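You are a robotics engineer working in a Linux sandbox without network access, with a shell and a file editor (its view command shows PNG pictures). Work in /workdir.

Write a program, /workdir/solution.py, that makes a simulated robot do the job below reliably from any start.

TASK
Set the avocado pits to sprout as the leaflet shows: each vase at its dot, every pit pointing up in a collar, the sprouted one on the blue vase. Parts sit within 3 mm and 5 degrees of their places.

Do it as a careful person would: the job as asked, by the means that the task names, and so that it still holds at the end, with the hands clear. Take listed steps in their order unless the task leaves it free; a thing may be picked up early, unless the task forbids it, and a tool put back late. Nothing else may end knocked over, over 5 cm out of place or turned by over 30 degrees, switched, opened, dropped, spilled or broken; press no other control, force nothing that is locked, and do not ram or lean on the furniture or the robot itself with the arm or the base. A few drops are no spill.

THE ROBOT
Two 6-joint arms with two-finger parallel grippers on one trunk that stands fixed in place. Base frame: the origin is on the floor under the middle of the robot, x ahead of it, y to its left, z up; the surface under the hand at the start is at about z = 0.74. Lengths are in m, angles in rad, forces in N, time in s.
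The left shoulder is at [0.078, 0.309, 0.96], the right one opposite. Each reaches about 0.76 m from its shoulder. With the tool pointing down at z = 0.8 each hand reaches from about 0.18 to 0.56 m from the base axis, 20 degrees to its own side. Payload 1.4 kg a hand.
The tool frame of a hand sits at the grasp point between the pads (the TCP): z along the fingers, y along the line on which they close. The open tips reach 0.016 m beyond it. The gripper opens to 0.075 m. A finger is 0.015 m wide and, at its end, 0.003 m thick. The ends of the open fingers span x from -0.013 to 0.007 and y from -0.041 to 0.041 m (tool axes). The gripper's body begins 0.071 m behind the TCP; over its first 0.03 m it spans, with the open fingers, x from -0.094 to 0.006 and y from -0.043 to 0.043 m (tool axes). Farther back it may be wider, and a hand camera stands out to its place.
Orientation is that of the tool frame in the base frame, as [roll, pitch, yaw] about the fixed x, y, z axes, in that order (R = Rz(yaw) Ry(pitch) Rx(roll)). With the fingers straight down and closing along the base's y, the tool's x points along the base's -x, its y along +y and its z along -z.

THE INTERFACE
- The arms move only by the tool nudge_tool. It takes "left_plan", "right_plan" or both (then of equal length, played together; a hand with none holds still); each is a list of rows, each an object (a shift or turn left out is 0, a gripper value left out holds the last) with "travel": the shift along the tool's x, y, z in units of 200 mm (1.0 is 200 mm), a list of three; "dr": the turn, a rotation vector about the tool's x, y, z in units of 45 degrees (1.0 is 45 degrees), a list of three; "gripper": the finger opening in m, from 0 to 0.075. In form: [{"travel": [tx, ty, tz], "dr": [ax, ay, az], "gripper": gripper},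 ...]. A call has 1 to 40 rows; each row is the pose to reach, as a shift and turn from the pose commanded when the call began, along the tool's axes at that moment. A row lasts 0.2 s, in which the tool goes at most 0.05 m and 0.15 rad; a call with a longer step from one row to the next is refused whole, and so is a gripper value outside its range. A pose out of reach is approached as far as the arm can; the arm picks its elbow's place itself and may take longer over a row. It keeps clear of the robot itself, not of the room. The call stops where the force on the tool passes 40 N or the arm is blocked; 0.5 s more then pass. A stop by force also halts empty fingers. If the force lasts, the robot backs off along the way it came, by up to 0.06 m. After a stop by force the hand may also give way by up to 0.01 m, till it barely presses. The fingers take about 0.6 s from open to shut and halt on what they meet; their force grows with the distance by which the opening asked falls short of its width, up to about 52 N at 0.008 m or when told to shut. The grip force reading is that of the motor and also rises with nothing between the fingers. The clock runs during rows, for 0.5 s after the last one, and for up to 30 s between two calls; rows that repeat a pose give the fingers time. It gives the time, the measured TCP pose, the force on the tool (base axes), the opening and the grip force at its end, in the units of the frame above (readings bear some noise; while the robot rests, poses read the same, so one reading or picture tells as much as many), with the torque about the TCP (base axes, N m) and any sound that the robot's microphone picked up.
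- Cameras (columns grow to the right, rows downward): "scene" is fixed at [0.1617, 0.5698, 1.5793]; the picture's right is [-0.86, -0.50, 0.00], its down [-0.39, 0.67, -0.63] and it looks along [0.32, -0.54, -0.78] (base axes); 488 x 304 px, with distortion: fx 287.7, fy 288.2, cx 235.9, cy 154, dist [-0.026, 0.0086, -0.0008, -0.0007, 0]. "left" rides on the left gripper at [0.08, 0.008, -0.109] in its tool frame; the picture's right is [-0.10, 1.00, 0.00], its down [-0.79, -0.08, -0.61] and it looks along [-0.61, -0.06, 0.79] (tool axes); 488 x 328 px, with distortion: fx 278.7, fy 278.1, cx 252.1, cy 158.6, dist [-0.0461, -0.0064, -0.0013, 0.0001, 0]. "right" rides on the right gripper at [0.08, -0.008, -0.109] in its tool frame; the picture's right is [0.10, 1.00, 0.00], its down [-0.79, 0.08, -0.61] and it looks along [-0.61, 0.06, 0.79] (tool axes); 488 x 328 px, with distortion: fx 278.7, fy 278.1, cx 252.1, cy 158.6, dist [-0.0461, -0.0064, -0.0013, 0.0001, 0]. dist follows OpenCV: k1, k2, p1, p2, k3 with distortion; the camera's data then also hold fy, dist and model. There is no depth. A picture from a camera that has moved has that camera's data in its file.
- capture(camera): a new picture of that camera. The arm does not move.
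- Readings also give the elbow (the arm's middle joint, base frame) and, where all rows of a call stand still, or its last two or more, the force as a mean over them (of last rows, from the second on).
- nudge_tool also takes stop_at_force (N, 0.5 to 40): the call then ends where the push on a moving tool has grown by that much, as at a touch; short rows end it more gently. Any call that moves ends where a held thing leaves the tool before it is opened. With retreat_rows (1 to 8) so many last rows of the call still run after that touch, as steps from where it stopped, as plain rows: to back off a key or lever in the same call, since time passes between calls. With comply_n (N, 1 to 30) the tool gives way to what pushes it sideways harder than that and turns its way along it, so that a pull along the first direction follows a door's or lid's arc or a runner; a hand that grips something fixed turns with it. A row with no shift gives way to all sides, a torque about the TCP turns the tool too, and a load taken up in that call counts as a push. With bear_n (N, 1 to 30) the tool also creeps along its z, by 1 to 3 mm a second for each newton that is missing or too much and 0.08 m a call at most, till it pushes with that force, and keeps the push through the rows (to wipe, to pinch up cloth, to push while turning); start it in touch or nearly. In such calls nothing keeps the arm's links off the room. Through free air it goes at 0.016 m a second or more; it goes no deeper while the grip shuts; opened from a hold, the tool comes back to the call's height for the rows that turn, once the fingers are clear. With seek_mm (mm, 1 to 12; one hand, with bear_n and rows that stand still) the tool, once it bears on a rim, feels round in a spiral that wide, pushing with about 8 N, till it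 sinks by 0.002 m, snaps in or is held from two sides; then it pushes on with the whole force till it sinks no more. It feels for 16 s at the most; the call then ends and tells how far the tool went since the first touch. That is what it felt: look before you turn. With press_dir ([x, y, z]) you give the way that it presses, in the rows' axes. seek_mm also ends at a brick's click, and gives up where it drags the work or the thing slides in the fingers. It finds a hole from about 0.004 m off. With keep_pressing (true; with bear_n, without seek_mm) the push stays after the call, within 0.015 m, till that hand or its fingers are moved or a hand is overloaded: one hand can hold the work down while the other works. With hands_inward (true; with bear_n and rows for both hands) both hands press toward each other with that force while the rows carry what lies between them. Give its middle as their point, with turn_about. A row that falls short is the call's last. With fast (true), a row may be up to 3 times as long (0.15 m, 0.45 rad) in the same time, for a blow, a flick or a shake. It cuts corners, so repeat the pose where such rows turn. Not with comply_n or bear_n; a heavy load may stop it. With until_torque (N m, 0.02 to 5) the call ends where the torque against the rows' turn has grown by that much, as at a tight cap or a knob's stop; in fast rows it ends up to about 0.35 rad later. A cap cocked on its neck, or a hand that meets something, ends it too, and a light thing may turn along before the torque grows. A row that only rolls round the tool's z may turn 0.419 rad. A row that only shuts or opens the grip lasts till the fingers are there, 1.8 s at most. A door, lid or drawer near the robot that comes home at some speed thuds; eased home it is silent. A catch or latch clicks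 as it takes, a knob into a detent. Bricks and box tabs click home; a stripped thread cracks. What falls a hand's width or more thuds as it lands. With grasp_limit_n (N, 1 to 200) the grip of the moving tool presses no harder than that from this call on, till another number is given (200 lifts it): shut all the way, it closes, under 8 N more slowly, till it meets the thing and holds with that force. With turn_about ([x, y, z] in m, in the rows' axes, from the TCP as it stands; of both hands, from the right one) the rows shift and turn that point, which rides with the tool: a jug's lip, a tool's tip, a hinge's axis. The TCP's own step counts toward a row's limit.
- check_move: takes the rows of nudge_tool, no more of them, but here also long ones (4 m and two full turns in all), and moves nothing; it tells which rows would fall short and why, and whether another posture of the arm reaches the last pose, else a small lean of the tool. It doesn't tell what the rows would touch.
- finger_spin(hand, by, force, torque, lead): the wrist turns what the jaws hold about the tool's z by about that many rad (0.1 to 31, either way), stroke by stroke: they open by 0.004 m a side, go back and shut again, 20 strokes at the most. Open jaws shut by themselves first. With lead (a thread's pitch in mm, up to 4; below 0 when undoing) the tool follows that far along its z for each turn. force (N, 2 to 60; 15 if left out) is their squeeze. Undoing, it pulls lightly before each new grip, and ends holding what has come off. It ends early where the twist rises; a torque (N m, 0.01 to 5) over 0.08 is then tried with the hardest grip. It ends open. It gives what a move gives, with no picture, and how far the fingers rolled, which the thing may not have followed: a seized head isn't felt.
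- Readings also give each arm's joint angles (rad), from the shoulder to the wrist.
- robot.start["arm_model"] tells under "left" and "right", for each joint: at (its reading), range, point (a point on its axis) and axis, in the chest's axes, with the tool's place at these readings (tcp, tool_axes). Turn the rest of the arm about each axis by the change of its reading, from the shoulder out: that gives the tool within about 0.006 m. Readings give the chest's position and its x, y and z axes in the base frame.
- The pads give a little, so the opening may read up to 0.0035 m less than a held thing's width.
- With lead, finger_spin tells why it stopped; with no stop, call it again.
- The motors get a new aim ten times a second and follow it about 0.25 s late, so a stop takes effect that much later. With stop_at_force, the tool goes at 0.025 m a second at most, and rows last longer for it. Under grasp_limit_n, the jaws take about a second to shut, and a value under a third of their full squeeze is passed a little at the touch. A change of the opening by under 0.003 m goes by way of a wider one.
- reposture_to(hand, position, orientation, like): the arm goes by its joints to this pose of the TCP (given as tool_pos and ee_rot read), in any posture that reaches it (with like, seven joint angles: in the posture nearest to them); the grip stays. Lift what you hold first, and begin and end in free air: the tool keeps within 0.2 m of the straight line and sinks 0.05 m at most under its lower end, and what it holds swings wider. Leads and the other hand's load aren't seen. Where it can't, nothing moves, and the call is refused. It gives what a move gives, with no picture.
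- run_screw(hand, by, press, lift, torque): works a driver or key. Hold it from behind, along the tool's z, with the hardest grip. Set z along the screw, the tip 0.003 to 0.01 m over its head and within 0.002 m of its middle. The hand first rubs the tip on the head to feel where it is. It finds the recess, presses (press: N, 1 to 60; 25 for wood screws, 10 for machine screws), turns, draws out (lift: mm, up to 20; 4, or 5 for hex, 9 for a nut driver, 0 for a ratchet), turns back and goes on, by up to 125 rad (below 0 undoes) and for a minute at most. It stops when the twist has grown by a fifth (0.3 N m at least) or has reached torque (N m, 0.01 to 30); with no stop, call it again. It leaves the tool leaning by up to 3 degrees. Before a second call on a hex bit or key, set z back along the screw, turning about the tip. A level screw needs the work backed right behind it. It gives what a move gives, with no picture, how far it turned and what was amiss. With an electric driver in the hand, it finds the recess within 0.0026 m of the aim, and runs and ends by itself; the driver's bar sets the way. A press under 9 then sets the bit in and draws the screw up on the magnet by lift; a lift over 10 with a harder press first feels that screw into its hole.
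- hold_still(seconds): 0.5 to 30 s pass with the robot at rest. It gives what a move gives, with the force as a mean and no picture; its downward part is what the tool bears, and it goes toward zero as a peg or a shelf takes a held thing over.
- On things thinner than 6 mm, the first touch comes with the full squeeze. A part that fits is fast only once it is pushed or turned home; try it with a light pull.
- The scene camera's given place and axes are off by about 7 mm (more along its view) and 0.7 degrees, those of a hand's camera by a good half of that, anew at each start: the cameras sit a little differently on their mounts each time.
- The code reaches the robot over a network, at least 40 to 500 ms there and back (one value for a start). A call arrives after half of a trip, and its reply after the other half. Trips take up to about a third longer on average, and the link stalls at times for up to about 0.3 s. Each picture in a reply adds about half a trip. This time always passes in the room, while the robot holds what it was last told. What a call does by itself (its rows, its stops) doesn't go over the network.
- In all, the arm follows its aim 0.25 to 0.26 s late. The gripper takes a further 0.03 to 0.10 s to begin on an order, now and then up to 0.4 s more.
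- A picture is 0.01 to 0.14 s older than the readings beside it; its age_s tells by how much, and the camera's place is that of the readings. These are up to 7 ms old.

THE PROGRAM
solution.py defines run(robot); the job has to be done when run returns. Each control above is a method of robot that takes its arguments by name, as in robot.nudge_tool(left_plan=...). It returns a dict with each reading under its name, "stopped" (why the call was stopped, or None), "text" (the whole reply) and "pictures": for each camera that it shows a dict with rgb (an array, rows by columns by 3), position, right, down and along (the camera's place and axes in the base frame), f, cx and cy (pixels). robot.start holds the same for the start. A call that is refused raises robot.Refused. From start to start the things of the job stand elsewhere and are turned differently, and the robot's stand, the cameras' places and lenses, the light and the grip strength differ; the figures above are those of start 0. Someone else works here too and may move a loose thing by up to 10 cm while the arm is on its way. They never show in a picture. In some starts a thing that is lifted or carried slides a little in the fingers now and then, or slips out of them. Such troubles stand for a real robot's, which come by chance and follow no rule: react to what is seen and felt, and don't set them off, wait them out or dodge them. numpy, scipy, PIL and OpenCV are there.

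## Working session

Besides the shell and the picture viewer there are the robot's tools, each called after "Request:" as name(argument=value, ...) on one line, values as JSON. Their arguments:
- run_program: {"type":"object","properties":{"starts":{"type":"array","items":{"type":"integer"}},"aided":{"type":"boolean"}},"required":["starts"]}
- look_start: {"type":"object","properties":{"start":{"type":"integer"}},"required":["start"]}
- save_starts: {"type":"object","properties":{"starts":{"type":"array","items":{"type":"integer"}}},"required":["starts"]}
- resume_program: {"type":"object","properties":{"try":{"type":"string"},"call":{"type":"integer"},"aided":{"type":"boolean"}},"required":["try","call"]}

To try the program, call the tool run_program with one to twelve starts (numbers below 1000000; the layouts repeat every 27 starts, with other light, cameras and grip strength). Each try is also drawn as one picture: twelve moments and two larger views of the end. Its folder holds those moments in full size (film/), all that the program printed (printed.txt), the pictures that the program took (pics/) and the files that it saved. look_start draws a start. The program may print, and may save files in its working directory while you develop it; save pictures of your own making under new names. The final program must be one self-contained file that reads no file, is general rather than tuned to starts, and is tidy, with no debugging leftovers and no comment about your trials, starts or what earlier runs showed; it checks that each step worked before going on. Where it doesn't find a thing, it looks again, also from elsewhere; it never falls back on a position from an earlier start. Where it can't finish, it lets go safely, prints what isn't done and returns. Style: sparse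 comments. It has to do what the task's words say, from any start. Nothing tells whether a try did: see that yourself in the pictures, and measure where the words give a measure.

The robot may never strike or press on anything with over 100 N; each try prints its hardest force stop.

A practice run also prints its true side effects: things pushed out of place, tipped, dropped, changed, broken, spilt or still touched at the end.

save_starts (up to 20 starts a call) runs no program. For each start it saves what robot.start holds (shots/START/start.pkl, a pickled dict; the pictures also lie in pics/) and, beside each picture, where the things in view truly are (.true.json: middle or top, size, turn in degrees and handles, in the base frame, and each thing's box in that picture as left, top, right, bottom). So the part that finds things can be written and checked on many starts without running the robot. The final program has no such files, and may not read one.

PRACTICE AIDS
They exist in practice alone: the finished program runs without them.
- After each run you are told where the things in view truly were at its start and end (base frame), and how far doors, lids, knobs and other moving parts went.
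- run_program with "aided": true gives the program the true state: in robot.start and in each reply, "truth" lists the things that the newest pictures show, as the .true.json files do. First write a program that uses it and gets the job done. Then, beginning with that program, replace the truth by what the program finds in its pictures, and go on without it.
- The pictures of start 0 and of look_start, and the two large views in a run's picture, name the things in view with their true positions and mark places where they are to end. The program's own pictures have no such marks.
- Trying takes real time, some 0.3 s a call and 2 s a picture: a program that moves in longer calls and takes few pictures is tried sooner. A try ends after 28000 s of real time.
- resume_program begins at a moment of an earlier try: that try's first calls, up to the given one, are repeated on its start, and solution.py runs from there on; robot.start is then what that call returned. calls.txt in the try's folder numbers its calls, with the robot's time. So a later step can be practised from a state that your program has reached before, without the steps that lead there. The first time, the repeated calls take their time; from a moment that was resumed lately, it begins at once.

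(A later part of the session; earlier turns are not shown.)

```bash
cd /workdir; cat src/job.py
```

```text
from contextlib import suppress
from watch import *

STEPS = [(name, level) for level in range(3) for name in VASES]
# For each level: how far a part goes down into what carries it, and the tilt that passes at a first check.
ENTRY = (SOCKET_DEPTH, COLLAR_SINK, 0.012)
GOOD_TILT, FAIR_TILT = np.radians([8.0, 2.5, 3.2]), np.radians(4.1)


class Load:
    """A part in the fingers. body is its pose in the tool's frame; grasped is that pose as of the last slip."""

    def __init__(self, arm, part, body):
        self.arm, self.part, self.body, self.grasped = arm, part, body, body

    def measure(self, view, others=()):
        tool, turn = self.arm.tool, 0.025 if self.part.shape.kind == 'pit' else 0.006
        body, R = self.grasped.moved(tool), tool[:3, :3]
        fit = fit_solid(body, [view], [turn, 0.012, turn, 0.0006, 0.0004, 0.0006], others, R)
        fits = [fit]  #dbg
        for spread in (1, 3, 6):
            slide = min(0.004 * spread, self.part.shape.height / 6)
            slid = fit_solid(body, [view], [turn, 0.08 * spread, turn, slide, 0.0004, slide], others, R)
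            fits.append(slid)  #dbg
            if slid.support > fit.support + 0.08:
                fit, self.grasped = slid, slid.solid.moved(inv(tool))
            if fit.support > (0.75 if self.part.shape.kind == 'pit' else 0.5):
                break
        print('    in hand', [(f.count, round(f.support, 2), np.round(f.x[:6] * [57, 57, 57, 1e3, 1e3, 1e3], 1).tolist()) for f in fits], self.arm.width)  #dbg
        self.job.log('in hand', fit, [view])  #dbg
        self.body = fit.solid.moved(inv(tool))


class Job(Watch):
    load = None

    def obstacles(self, hand):
        return [solid for solid in super().obstacles(hand) if not self.load or solid is not self.load.part.body]

    def work(self):
        self.survey()
        for _ in range(3):
            for step in STEPS:
                self.complete(step)
            block = self.scene.block
            self.review(self.looks(block.centre + 0.09 * UP, (-0.4, 0.4), 0.45, 0.3, self.scene.parts))
            if not self.undone():
                return
        for step in STEPS:
            self.complete(step)

    def undone(self):
        return [step for step in STEPS if self.scene is None or not self.scene.is_done(*step)]

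    def complete(self, step):
        upset = False
        for _ in range(14):
            try:
                if upset:
                    self.unload()
                    self.review(self.sweep())
                    upset = False
                waiting = [earlier for earlier in self.undone() if STEPS.index(earlier) <= STEPS.index(step)]
                if not waiting:
                    return
                self.advance(waiting[0])
            except Trouble as trouble:
                print('  TROUBLE', trouble)  #dbg
                upset = True
        if step in self.undone():
            raise Trouble('a part could not be seated')

    def advance(self, step):
        """Does one carry, or one check, toward a step."""
        scene = self.scene
        if scene.lost():
            self.search([])
        if getattr(scene.seated(*step), 'sound', False) is None:
            return self.check(scene.seated(*step), step, [])
        plan = scene.next_carry(*step)
        if plan is None:
            for part in scene.candidates(*step):
                if part.body and not part.sound:
                    self.confirm(part, [])
            raise Trouble('no way was found to take the part')
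        part, carry = plan
        direct = np.allclose(carry.landing.T, scene.seat(*step))
        print('\n', step, part.name, carry.hand, 'cost %.1f' % carry.cost, 'h %.3f' % carry.height, 'lean %.0f' % np.degrees(angle(carry.pick[:3, 2], -UP)), 'direct' if direct else 'stopover', 't %.0f' % self.robot.clock)  #dbg
        if not self.pick(part, carry):
            return
        if direct and self.seat(step):
            view = self.release()
            part.body = Body(part.shape, scene.seat(*step))
            self.check(part, step, [view])
        else:
            self.put_down([] if direct else [carry.landing])

    def pick(self, part, carry):
        arm, grip = self.use(carry.hand), grip_for(part.shape)
        planned, hold = part.body, part.body.moved(inv(carry.pick))
        away = stand_off(arm.hand, carry.pick, grip.opening, self.scene.surroundings())
        self.go(arm, away, grip.opening)
        view = arm.look()
        if not self.track(part, [view], 0.006):
            part.lose()
            self.search([view])
            return False
        if np.linalg.norm(part.body.centre - planned.centre) > 0.008 or angle(part.body.axis, planned.axis) > 0.15:
            return False
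        arrived = arm.move(shifted(aligned(hold, part.body, carry.pick), 0.003 * UP), stop_at_force=15)
        if arrived and self.track(part, [arm.look()], 0.002):
            arm.settle(aligned(hold, part.body, carry.pick), 0.0007, stop_at_force=15)
            print('    at', (arm.tool - aligned(hold, part.body, carry.pick))[:3, 3] * 1e3, arm.force)  #dbg
            held = part.body.moved(inv(arm.tool))
            arm.grip(0, grasp_limit_n=grip.force)
            print('    shut', arm.width, (part.body.moved(inv(arm.tool)).foot - held.foot) * 1e3)  #dbg
            if abs(arm.width - 2 * part.shape.radius + 0.001) < 0.004:
                axis = held.axis if part.shape.kind == 'pit' else unit(held.axis * [1, 0, 1])
                middle = (held.foot + carry.height * held.axis) * [1, 0, 1]
                self.load = Load(arm, part, Body(part.shape, pose(upright(axis), middle - carry.height * axis)))
                self.load.job = self  #dbg
                if not arm.move(shifted(arm.tool, LIFT * UP)):
                    raise Trouble('the lift was stopped')
                self.look_at_load()
                return True
            arm.grip(grip.opening)
        arm.move(away)
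        part.lose()
        return False

    def look_at_load(self):
        load = self.load
        if load.arm.width < 0.012:
            raise Trouble('the part slipped out')
        view = load.arm.look()
        load.measure(view, self.scene.things(load.part))
        return view

    def hover(self, goal, height):
        """Brings the load over a goal; gives the tool's pose at the goal, or None if there is none."""
        load = self.load
        cost, T = set_down(load.arm.hand, load.body, goal, self.scene.surroundings(load.part))
        if cost == np.inf:
            return None
        self.go(load.arm, shifted(T, height * UP), held=load.body)
        return T

    def sight(self, step, T, carrier):
        """Measures the load and its carrier in one view; gives the tool's pose that joins them, and the carrier."""
        scene, load, (name, level) = self.scene, self.load, step
        view, known = self.look_at_load(), scene.carrier(*step)
        others = [thing for thing in scene.things(load.part, scene.board) if thing is not known]
        others.append(load.body.moved(load.arm.tool))
        turn = (0.003, 0.004, 0.012)[level]
        fit = fit_solid(carrier, [view], [turn, turn, 0.004, 0.0015, 0.0015, 0.001], others)
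        if fit.support < 0.55:
            wide = fit_solid(known, [view], [turn + 0.006, turn + 0.006, 0.01, 0.004, 0.004, 0.004], others)
            fit = wide if wide.support > fit.support + 0.1 else fit
        print('    under', fit.count, round(fit.support, 2), (fit.solid.centre - known.centre) * 1e3, level == 1 and fit.solid.showing(view, others))  #dbg
        self.log('under', fit, [view])  #dbg
        if fit.support > 0.3:
            carrier = fit.solid
        elif carrier is known and fit.count > 25 and not (level == 1 and known.showing(view, others)[1] > 0.4):
            raise Trouble('the seat is not where it was')
        return aligned(load.body, Body(load.part.shape, scene.seat(name, level, carrier)), T), carrier

    def seat(self, step):
        """Takes the load down into its seat; False if it will not go."""
        arm, level, carrier = self.load.arm, step[1], self.scene.carrier(*step)
        T = self.hover(Body(self.load.part.shape, self.scene.seat(*step)), ENTRY[level] + 0.018)
        if T is None:
            return False
        ahead = unit(np.cross(T[:3, 1], UP))
        for offset in (0, 0, 0.0013, -0.0013, 0.0026, -0.0026):
            for height in (ENTRY[level] + 0.006, 0.004 if level else ENTRY[level] + 0.0025):
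                T, carrier = self.sight(step, T, carrier)
                arm.lower(shifted(T, offset * ahead + height * UP), 0.006)
            T, carrier = self.sight(step, T, carrier)
            T = shifted(T, offset * ahead)
            left = arm.alight(T) if level else arm.lower(T, 0.003)
            print('  down', (arm.tool - T)[:3, 3] * 1e3, self.true(self.load.part))  #dbg
            if left < 0.004:
                return True
            arm.move(shifted(T, (ENTRY[level] + 0.012) * UP))
        return False

    def put_down(self, landings):
        """Sets the load on the first of some landings, or else of the free spots, that the hand can reach."""
        load, part = self.load, self.load.part
        as_held = [tool_axes(heading, 0.5) @ load.body.axis for heading in (0, 0.7, -0.7)]
        for landing in landings + self.scene.stopovers(part) + self.scene.stopovers(part, axes=as_held):
            T = self.hover(landing, 0.025)
            if T is not None:
                self.look_at_load()
                load.arm.lower(shifted(aligned(load.body, landing, T), -0.001 * UP), 0.005)
                views = [self.release()]
                if not (self.gauge(part, views) if part.shape.kind == 'pit' else self.track(part, views, 0.006)):
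                    part.lose()
                    self.search(views)
                return
        raise Trouble('there is no place to put the part down')

    def release(self):
        """Opens the fingers and draws back; gives a view from there."""
        arm, part = self.load.arm, self.load.part
        part.body, part.sound, part.gauged, self.load = self.load.body.moved(arm.tool), None, False, None
        opening = grip_for(part.shape).release
        arm.grip(opening)
        arm.move(stand_off(arm.hand, arm.tool, opening, self.scene.surroundings()), stop_at_force=15)
        return arm.look()

    def check(self, part, step, views):
        """Measures how a part sits at its seat."""
        seat, level = self.scene.seat(*step), step[1]
        if not (self.gauge(part, views) if level == 2 or not views else self.track(part, views, 0.002, level == 0)):
            part.lose()
            return self.search(views)
        part.checks += 1
        good_tilt = min(GOOD_TILT[level] + 0.007 * (part.checks - 1), max(GOOD_TILT[level], FAIR_TILT))
        part.sound = bool(part.body.tilt < good_tilt and np.linalg.norm(part.body.foot - seat[:3, 3]) < 0.007)
        print('  check', part.sound, part.body.axis * 57.3, (part.body.foot - seat[:3, 3]) * 1e3, self.true(part))  #dbg
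        if part.sound and level == 0:
            part.body = Body(part.shape, seat)

    def unload(self):
        """Puts down what the fingers still hold, or else notes it as lost."""
        load = self.load
        if load and load.arm.grip(0) and load.arm.width > 0.012:
            self.put_down([])
        elif load:
            load.part.body, self.load = load.body.moved(load.arm.tool), None
            load.part.lose()

    def finish(self):
        """Lets go of any load and takes the hands clear."""
        with suppress(Trouble):
            self.unload()
        if self.load:
            arm = self.load.arm
            arm.lower(shifted(arm.tool, (TABLE_Z - arm.tool[2, 3]) * UP), 0.01)
            self.release()
        if self.scene and self.busy:
            arm = self.arms[self.busy]
            try:
                self.go(arm, self.park(self.busy))
            except Trouble:
                self.rise(arm)


def run(robot):
    job = Job(robot)
    for stage in (job.work, job.finish):
        try:
            stage()
        except Exception as trouble:
            print('Stopped:', trouble)
    left = ['%s %s' % (('the', 'a collar on the', 'a pit on the')[level], name + ' vase') for name, level in job.undone()]
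    print('Not in place: ' + ', '.join(left) if left else 'All three pits are set to sprout.')
```

```bash
cd /workdir; cat src/arm.py src/watch.py
```

```text
from calib import *


class Arm:
    """One arm, moved in terms of where its tool really is."""

    trace, shots = [], []  #dbg

    def __init__(self, robot, hand):
        self.robot, self.hand = robot, hand
        self.errors, self.mount, self.slate = ERROR_MEAN.copy(), nominal_mount(hand), None
        self.q, self.swing, self.stopped = joints_of(hand, robot.start[hand + '_joint angles']), 0.0, None
        self.note(robot.start)
        self.aim, self.lag = self.read, np.zeros(6)

    def note(self, reply):
        hand, waist = self.hand, self.q[0]
        self.q = joints_of(hand, reply[hand + '_joint angles'])
        self.read = pose(Rotation.from_euler('xyz', reply[hand + '_ee_rot']).as_matrix(), reply[hand + '_tool_pos'])
        exact = ik(hand, self.read)
        if exact is not None and np.abs(exact - self.q).max() < 0.002:
            self.q = (self.q + exact) / 2
        self.swing = np.clip(self.swing + (self.q[0] - waist) / max(-self.errors[PLAY], 1e-4), -1, 1)
        self.width = reply[hand + '_width']
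        self.force = np.array(reply.get(hand + '_mean force', reply[hand + '_contact_force']))

    @property
    def tool(self):
        return true_tool(self.hand, self.errors, self.q, self.swing)

    def joints_for(self, T):
        """The joint readings at which the tool really is at T."""
        q = postures(self.hand, T)[0]
        turn = q[0] - postures(self.hand, self.tool)[0][0]
        swing = np.sign(turn) if abs(turn) > 0.0006 else self.swing
        for _ in range(3):
            q = postures(self.hand, fk(self.hand, q) @ inv(true_tool(self.hand, self.errors, q, swing)) @ T)[0]
        return np.clip(q + max(FORE_BEND + LEAST_BEND - q[2], 0) * np.array([0, -0.5, 1, -0.5, 0, 0]), Q_LOW, Q_HIGH)

    def send(self, aims, opening=None, **options):
        """Plays a list of commanded poses; False if the robot stopped on the way."""
        for first in range(0, len(aims), 40):
            rows = []
            for T in aims[first:first + 40]:
                D = inv(self.aim) @ T
                rows.append({'travel': (D[:3, 3] / 0.2).tolist(), 'dr': (rotvec(D[:3, :3]) / (np.pi / 4)).tolist()})
                if opening is not None:
                    rows[-1]['gripper'] = float(opening)
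            reply = self.robot.nudge_tool(**{self.hand + '_plan': rows}, **options)
            self.note(reply)
            self.stopped = reply['stopped'] or ('fell short' if 'out of reach' in reply['text'] else None)
            self.trace.append((self.hand, postures(self.hand, T)[0], self.q, len(rows), bool(self.stopped), options))  #dbg
            self.aim = self.read if self.stopped else T
            self.lag += 0.35 * (np.append(rotvec(self.read[:3, :3] @ self.aim[:3, :3].T), (self.read - self.aim)[:3, 3]) - self.lag)
            if self.stopped: print('    STOP', self.stopped[:130], self.force, self.width, reply['text'][-400:] * ('short' in self.stopped))  #dbg
            if self.stopped:
                return False
        return True

    def travel(self, poses, opening=None):
        """Goes through tool poses, by the joints."""
        way = [postures(self.hand, self.aim)[0], *map(self.joints_for, poses)]
        aims = []
        for a, b in zip(way[:-1], way[1:]):
            shift, turn = gap(fk(self.hand, a), fk(self.hand, b))
            n = int(max(np.abs(b - a).max() / 0.08, shift / 0.025, turn / 0.08)) + 2
            while True:
                part = fk(self.hand, a + (b - a) * (1 - np.cos(np.linspace(0, np.pi, n + 1)))[:, None] / 2)
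                if np.all(np.array([gap(A, B) for A, B in zip(part[:-1], part[1:])]) < [0.045, 0.14]):
                    break
                n += 2
            aims += list(part[1:])
        if not self.send(aims + aims[-1:], opening):
            return False
        if gap(self.read, self.aim)[0] > 0.006:
            print('    late', (self.read - self.aim)[:3, 3] * 1e3, self.q[2])  #dbg
            self.send([self.aim] * 5)
        held_back = np.linalg.norm(np.maximum((self.read - self.aim)[:3, 3], [-1, -1, 0])) > 0.011
        if held_back:
            self.send(aims[::-1][:8])
        return not held_back

    def glide(self, aim, step=0.008, **options):
        """Goes straight to a commanded pose."""
        shift, turn = gap(self.aim, aim)
        return self.send([*between(self.aim, aim, int(max(shift / step, turn / 0.05)) + 1), aim], **options)

    def move(self, T, **options):
        """Takes the tool straight to T, allowing for the way that it has lately trailed its command."""
        aim = fk(self.hand, self.joints_for(T)) @ inv(fk(self.hand, self.q)) @ self.read
        return self.glide(pose(rot(-self.lag[:3]) @ aim[:3, :3], aim[:3, 3] - self.lag[3:]), **options)

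    def settle(self, T, within, **options):
        """Moves to T, and again while the joints' friction leaves the tool short of it."""
        for _ in range(7):
            if gap(self.tool, T)[0] < within and gap(self.tool, T)[1] < 0.008:
                break
            if not self.move(T, **options):
                return False
        return True

    def lower(self, T, stage):
        """Lowers the tool to T in stages, righting its course at each, till it rests; gives the height that is left."""
        stalls, above = 0, self.tool[2, 3] - T[2, 3]
        while above > 0.0004 and stalls < 2:
            step, before = min(stage, above), above
            free = self.move(shifted(T, (above - step) * UP), stop_at_force=12)
            above = self.tool[2, 3] - T[2, 3]
            stalls += 2 * (not free) + (before - above < 0.35 * step)
            print('      lower', (self.tool - T)[:3, 3] * 1e3, self.force, 'lag %.1f' % ((self.read - self.aim)[2, 3] * 1e3))  #dbg
        return above

    def alight(self, T):
        """Comes straight down on T without pressing, anew if it lands to one side; gives the height that is left."""
        for _ in range(5):
            self.settle(shifted(T, 0.0025 * UP), 0.0008)
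            self.glide(shifted(self.aim, (T - self.tool)[2, 3] * UP), 0.001, stop_at_force=12)
            miss = (self.tool - T)[:3, 3]
            print('      alight', miss * 1e3, self.force)  #dbg
            if np.hypot(*miss[:2]) < 0.001 and miss[2] < 0.001:
                break
        return miss[2]

    def grip(self, opening, **options):
        return self.send([self.aim] * 3, opening, **options)

    def look(self):
        return self.view(self.robot.capture(camera=self.hand)['pictures'][self.hand])

    def view(self, pic):
        view = View(pic, self.tool @ self.mount)
        view.pic, view.hand, view.q, view.swing, view.width = pic, self.hand, self.q, self.swing, self.width
        self.shots.append(dict(pic=pic, hand=self.hand, q=self.q, swing=self.swing, width=self.width, truth=self.robot.truth, n=len(self.trace), things=self.robot.things()))  #dbg
        self.prepare(view)
        return view

    def prepare(self, view):
        view.hide(apply(inv(self.mount), gripper_skin(view.width)))
        if self.slate is not None:
            view.balance(self.slate)
from arm import *
from scene import *

NEARLY_SHUT = 0.004
# Where to look from the board's middle (left, toward the robot), then azimuth, elevation, distance and roll.
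SURVEY = {
    'left': [(0.1, 0.14, -0.5, 1.2, 0.33, -0.6), (0.3, -0.05, -0.4, 0.6, 0.4, -0.3), (0.36, 0.03, 0.3, 0.95, 0.38, 0),
             (0.05, -0.03, 0, 0.45, 0.38, 0), (0, 0, -0.1, 0.85, 0.42, 0.6)],
    'right': [(-0.05, 0.14, 0.5, 1.2, 0.33, 0.6), (0.22, 0.05, 0.3, 0.65, 0.45, 0.3), (-0.05, -0.03, 0, 0.45, 0.38, 0),
              (-0.22, 0.03, -0.2, 0.8, 0.34, 0), (0, 0, 0.1, 0.85, 0.42, -0.6)],
}


class Trouble(Exception):
    pass


class Watch:
    """Moves the arms about and keeps the scene up to date with their cameras."""

    def __init__(self, robot):
        self.robot, self.scene, self.busy = robot, None, None
        self.arms = {hand: Arm(robot, hand) for hand in HANDS}

    def park(self, hand):
        """Where a hand waits: to its own side, the right one short of the wall."""
        if hand == 'left':
            return pose(tool_axes(0.3, 0), [0.24, 0.45, 1.02])
        return pose(tool_axes(0, 0), [0.25, max(self.scene.board.centre[1] - 0.47, -0.42) if self.scene else -0.3, 1.02])

    def obstacles(self, hand):
        other = 'right' if hand == 'left' else 'left'
        return self.scene.obstacles() + [Box(shifted(self.park(other), 0.16 * UP), [0.26, 0.18, 0.38]),
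                                         Box(pose(np.eye(3), arm_base(other) + [0.02, 0, 0.14]), [0.16, 0.16, 0.4])]

    def use(self, hand):
        """Gives an arm, with the other one out of its way."""
        if self.busy not in (None, hand):
            self.go(self.arms[self.busy], self.park(self.busy))
        self.busy = hand
        return self.arms[hand]

    def go(self, arm, T, opening=None, held=None, wary=False):
        """Takes a free way to T; a wary one also keeps above wherever a lost part might be."""
        width, solids = max(arm.width, opening or 0), self.obstacles(arm.hand)
        if wary:
            self.rise(arm)
        way = route(arm.hand, arm.tool, T, width, solids + [self.scene.unknown()] * wary, held)
        if way is None or not arm.travel(way, opening):
            raise Trouble('the %s arm found no free way' % arm.hand)

    def rise(self, arm):
        for height in np.arange(TABLE_Z + 0.17 - arm.tool[2, 3], 0.01, -0.02):
            way = between(arm.tool, shifted(arm.tool, height * UP), 8)
            q, room = postures(arm.hand, way)
            if room.min() > 0.05 and clearance(arm.hand, q, way, arm.width, self.obstacles(arm.hand)).min() > 0.002:
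                return arm.move(way[-1], step=0.015)
        return False

    def look_at(self, hand, target, azimuth, *wish, without=()):
        """A view of a point from about an azimuth to the arm's own direction; None where the hand cannot get one."""
        x, y, _ = target - arm_base(hand)
        wary = bool(self.scene.lost())
        solids = self.obstacles(hand) + [self.scene.unknown()] * wary
        T = vantage(hand, target, (np.arctan2(y, x) + azimuth, *wish), NEARLY_SHUT, solids, self.scene.things(*without))
        if T is None:
            return None
        arm = self.use(hand)
        self.go(arm, T, NEARLY_SHUT, wary=wary)
        return arm.look()

    def looks(self, target, azimuths, elevation, distance, without=()):
        """A view of a point from each azimuth, by whichever hand is better placed."""
        views = []
        for azimuth in azimuths:
            hands = sorted(HANDS, key=lambda hand: np.linalg.norm(target - arm_base(hand)) - 0.1 * (hand == self.busy))
            tries = (self.look_at(hand, target, azimuth, elevation, distance, 0, without=without) for hand in hands)
            views.append(next(filter(None, tries), None))
        return list(filter(None, views))

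    def sweep(self):
        """Views of the whole work area, by both hands."""
        hands, scene = sorted(HANDS, key=lambda hand: hand != self.busy), self.scene
        views = [self.look_at(hand, apply(scene.board.T, [left, near, 0.04]), *wish, without=[scene.block, *scene.parts])
                 for hand in hands for left, near, *wish in SURVEY[hand]]
        return list(filter(None, views))

    def survey(self):
        """Finds the board, calibrates the arms on it and on the block, and finds everything else."""
        opened, views = [], []
        for hand, arm in self.arms.items():
            arm.travel([self.park(hand)], OPEN)
        for hand in ('right', 'left'):
            arm = self.arms[hand]
            arm.travel([pose(tool_axes(-0.25 * SIDE[hand], 0.35), [0.3, 0.03 + 0.17 * SIDE[hand], 1.08])])
            opened.append(arm.look())
            arm.grip(NEARLY_SHUT)
            views.append(arm.look())
            if hand == 'right':
                arm.travel([self.park(hand)])
        self.busy = 'left'
        self.scene = scene = Scene(self.calibrate(views, opened).board)
        self.arms['right'].travel([self.park('right')])
        views += self.sweep()
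        calibration = self.calibrate(views, opened)
        calibration.add_block(block_places(views, 1)[0])
        supports = calibration.learn(views)
        print('calibration', supports)  #dbg
        if np.median(supports) < 0.6:
            raise Trouble('the block was not found')
        self.adopt(calibration, views)
        self.calibration, scene.board, scene.block = calibration, calibration.board, calibration.block
        scene.leaflet = find_leaflet(views[::2], scene.board, scene.things()).solid
        self.search(views, thorough=True)
        scene.note_stands()
        scene.order = self.read_dots(views)

    def read_dots(self, views):
        """+1 if the block's dots face the robot, -1 if that face is blank and so the dots are on the far one."""
        face = apply(self.scene.block.T, [0, BLOCK_SIZE[1] / 2 + 0.025, 0.01])
        for azimuth in (0.0, 0.5, -0.5, 1.0):
            dots = self.scene.dots(views)
            print('dots', dots)  #dbg
            if len(dots) > 1 and not 0.05 < np.median(dots) < 0.2:
                return 1 if np.median(dots) > 0.12 else -1
            views = views + self.looks(face, [azimuth], 0.6, 0.26)
        raise Trouble('the dots could not be read')

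    def calibrate(self, views, opened):
        for hand, arm in self.arms.items():
            arm.mount = find_mount(hand, [view for view in opened + views if view.hand == hand][:5])[0]
        for view in views:
            self.arms[view.hand].prepare(view)
        calibration = Calibration({hand: arm.mount for hand, arm in self.arms.items()}, board_places(views[:2], 1)[0])
        calibration.learn(views)
        self.adopt(calibration, views)
        return calibration

    def adopt(self, calibration, views):
        for hand, arm in self.arms.items():
            own = [view for view in views if view.hand == hand]
            arm.errors, arm.slate = calibration.errors(hand), slate_colour(own, calibration.board)
            for view in own:
                view.balance(arm.slate)

    def search(self, views, thorough=False):
        """Looks for the lost parts: near where they last were, then wherever the views show least.

        Each find gets a closer look, unless it is a sure one from thorough views.
        """
        scene, ghosts, tried = self.scene, [], []
        for _ in range(12):
            lost = scene.lost()
            if views:
                scene.find_parts(views, ghosts)
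            for part in lost:
                if part.body and not (thorough and part.merit > SURE[part.shape.kind]):
                    place = part.body.centre
                    ghosts += [] if self.confirm(part, views) else [place]
            if not scene.lost():
                return
            tried.append(scene.least_seen(views, tried))
            print('   search', [part.name for part in scene.lost()], tried[-1])  #dbg
            views += self.looks(tried[-1], [RNG.uniform(-0.6, 0.6)], 0.95, 0.36)

    def confirm(self, part, views):
        """Takes a close look at a part, adding to the views; False if it proves to be something else."""
        body, scene, others = part.body, self.scene, self.scene.things(part)
        views += self.looks(body.centre, (-0.5, 0.5), 0.9, 0.26, [part])
        chosen = best_views(body, views, others, 3)
        fits = [scene.refit(body, chosen, [0.1] * 3 + [0.006] * 3, others)] if chosen else []
        if not fits or fits[0].merit < SURE[part.shape.kind]:
            fits.append(scene.identify(part.shape, scene.ground(body.centre), views, others))
        fit = max(filter(None, fits), key=lambda fit: fit.merit, default=None)
        print('   confirm', part.name, body.centre, round(part.merit, 2), [(round(f.support, 2), round(f.fill, 2), round(f.merit, 2), round(np.degrees(f.solid.tilt))) for f in fits if f])  #dbg
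        fit and self.log('confirm', fit, chosen[:1])  #dbg
        if fit is None or fit.support < 0.5 or fit.merit < 0.3 or scene.clashes(fit.solid, part):
            part.body = None
            return False
        part.body = scene.levelled(fit.solid) or fit.solid
        return True

    def track(self, part, views, shift=0.004, level=True):
        """Measures a part anew near where it is thought to be; False if it is not there."""
        others, body = self.scene.things(part), part.body
        fits = [self.scene.refit(body, views, [0.08] * 3 + [shift] * 3, others)]
        rest = level and (body if part.gauged else self.scene.levelled(fits[0].solid if fits[0].support > 0.45 else body))
        if rest:
            lean = 0.02 if body.shape.kind == 'pit' and not part.gauged else 0.004
            fits.append(self.scene.refit(rest, views, [lean, lean, 0.05, shift, shift, 0.001], others))
        fit = fits[-1] if fits[-1].support > fits[0].support - 0.12 else fits[0]
        print('    track', part.name, [(f.count, round(f.support, 2), round(f.fill, 2), round(float(np.degrees(f.solid.tilt)), 1)) for f in fits], (fit.solid.centre - body.centre) * 1e3)  #dbg
        self.log('track ' + part.name, fit, views)  #dbg
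        if fit.support < (0.35 if fit.fill > 0.2 else 0.5):
            return False
        part.body = fit.solid
        return True

    def review(self, views):
        """Checks that the block and the parts are still where they were thought to be."""
        scene = self.scene
        others = scene.things(scene.block, scene.board)
        if fit_solid(scene.block, views, [0.001] * 6, others).support < 0.45:
            guesses = [scene.block, Block.at(block_places(views, 1)[0])]
            fits = [fit_solid(guess, views, [1e-4, 1e-4, 0.03, 0.005, 0.005, 1e-4], others) for guess in guesses]
            scene.block = max(fits, key=lambda fit: fit.support).solid
            print('   block', [f.support for f in fits], scene.block.centre)  #dbg
        stacks = [scene.stack(name) for name in VASES]
        for stack in stacks + [[part] for part in scene.parts if part.body and part not in sum(stacks, [])]:
            for part in stack[::-1]:
                if self.still_there(part, views):
                    part.sound = part.sound if part is stack[-1] else None
                    break
                part.lose()
        self.search(views)

    def still_there(self, part, views):
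        """Whether a part is where it was. One that seems to have stirred in its seat is marked for a new check."""
        known = part.body
        chosen = best_views(known, views, self.scene.things(part), 3)
        if chosen and not self.track(part, chosen, level=not part.sound or part.shape.kind == 'vase'):
            return self.gauge(part, [])
        if part.sound:
            still = np.linalg.norm(part.body.centre - known.centre) < 0.006 and part.body.tilt < 0.075
            part.body, part.sound = known, still or None
        return True

    def gauge(self, part, views):
        """Measures a part from two sides, adding to the views; False if it is not there."""
        views += self.looks(part.body.centre, (-0.7, 0.7), 0.25, 0.2, self.scene.stack_of(part))
        part.gauged, part.sound = False, None
        part.gauged = bool(views) and self.track(part, views, 0.003, level=part.shape.kind == 'vase')
        return part.gauged
```

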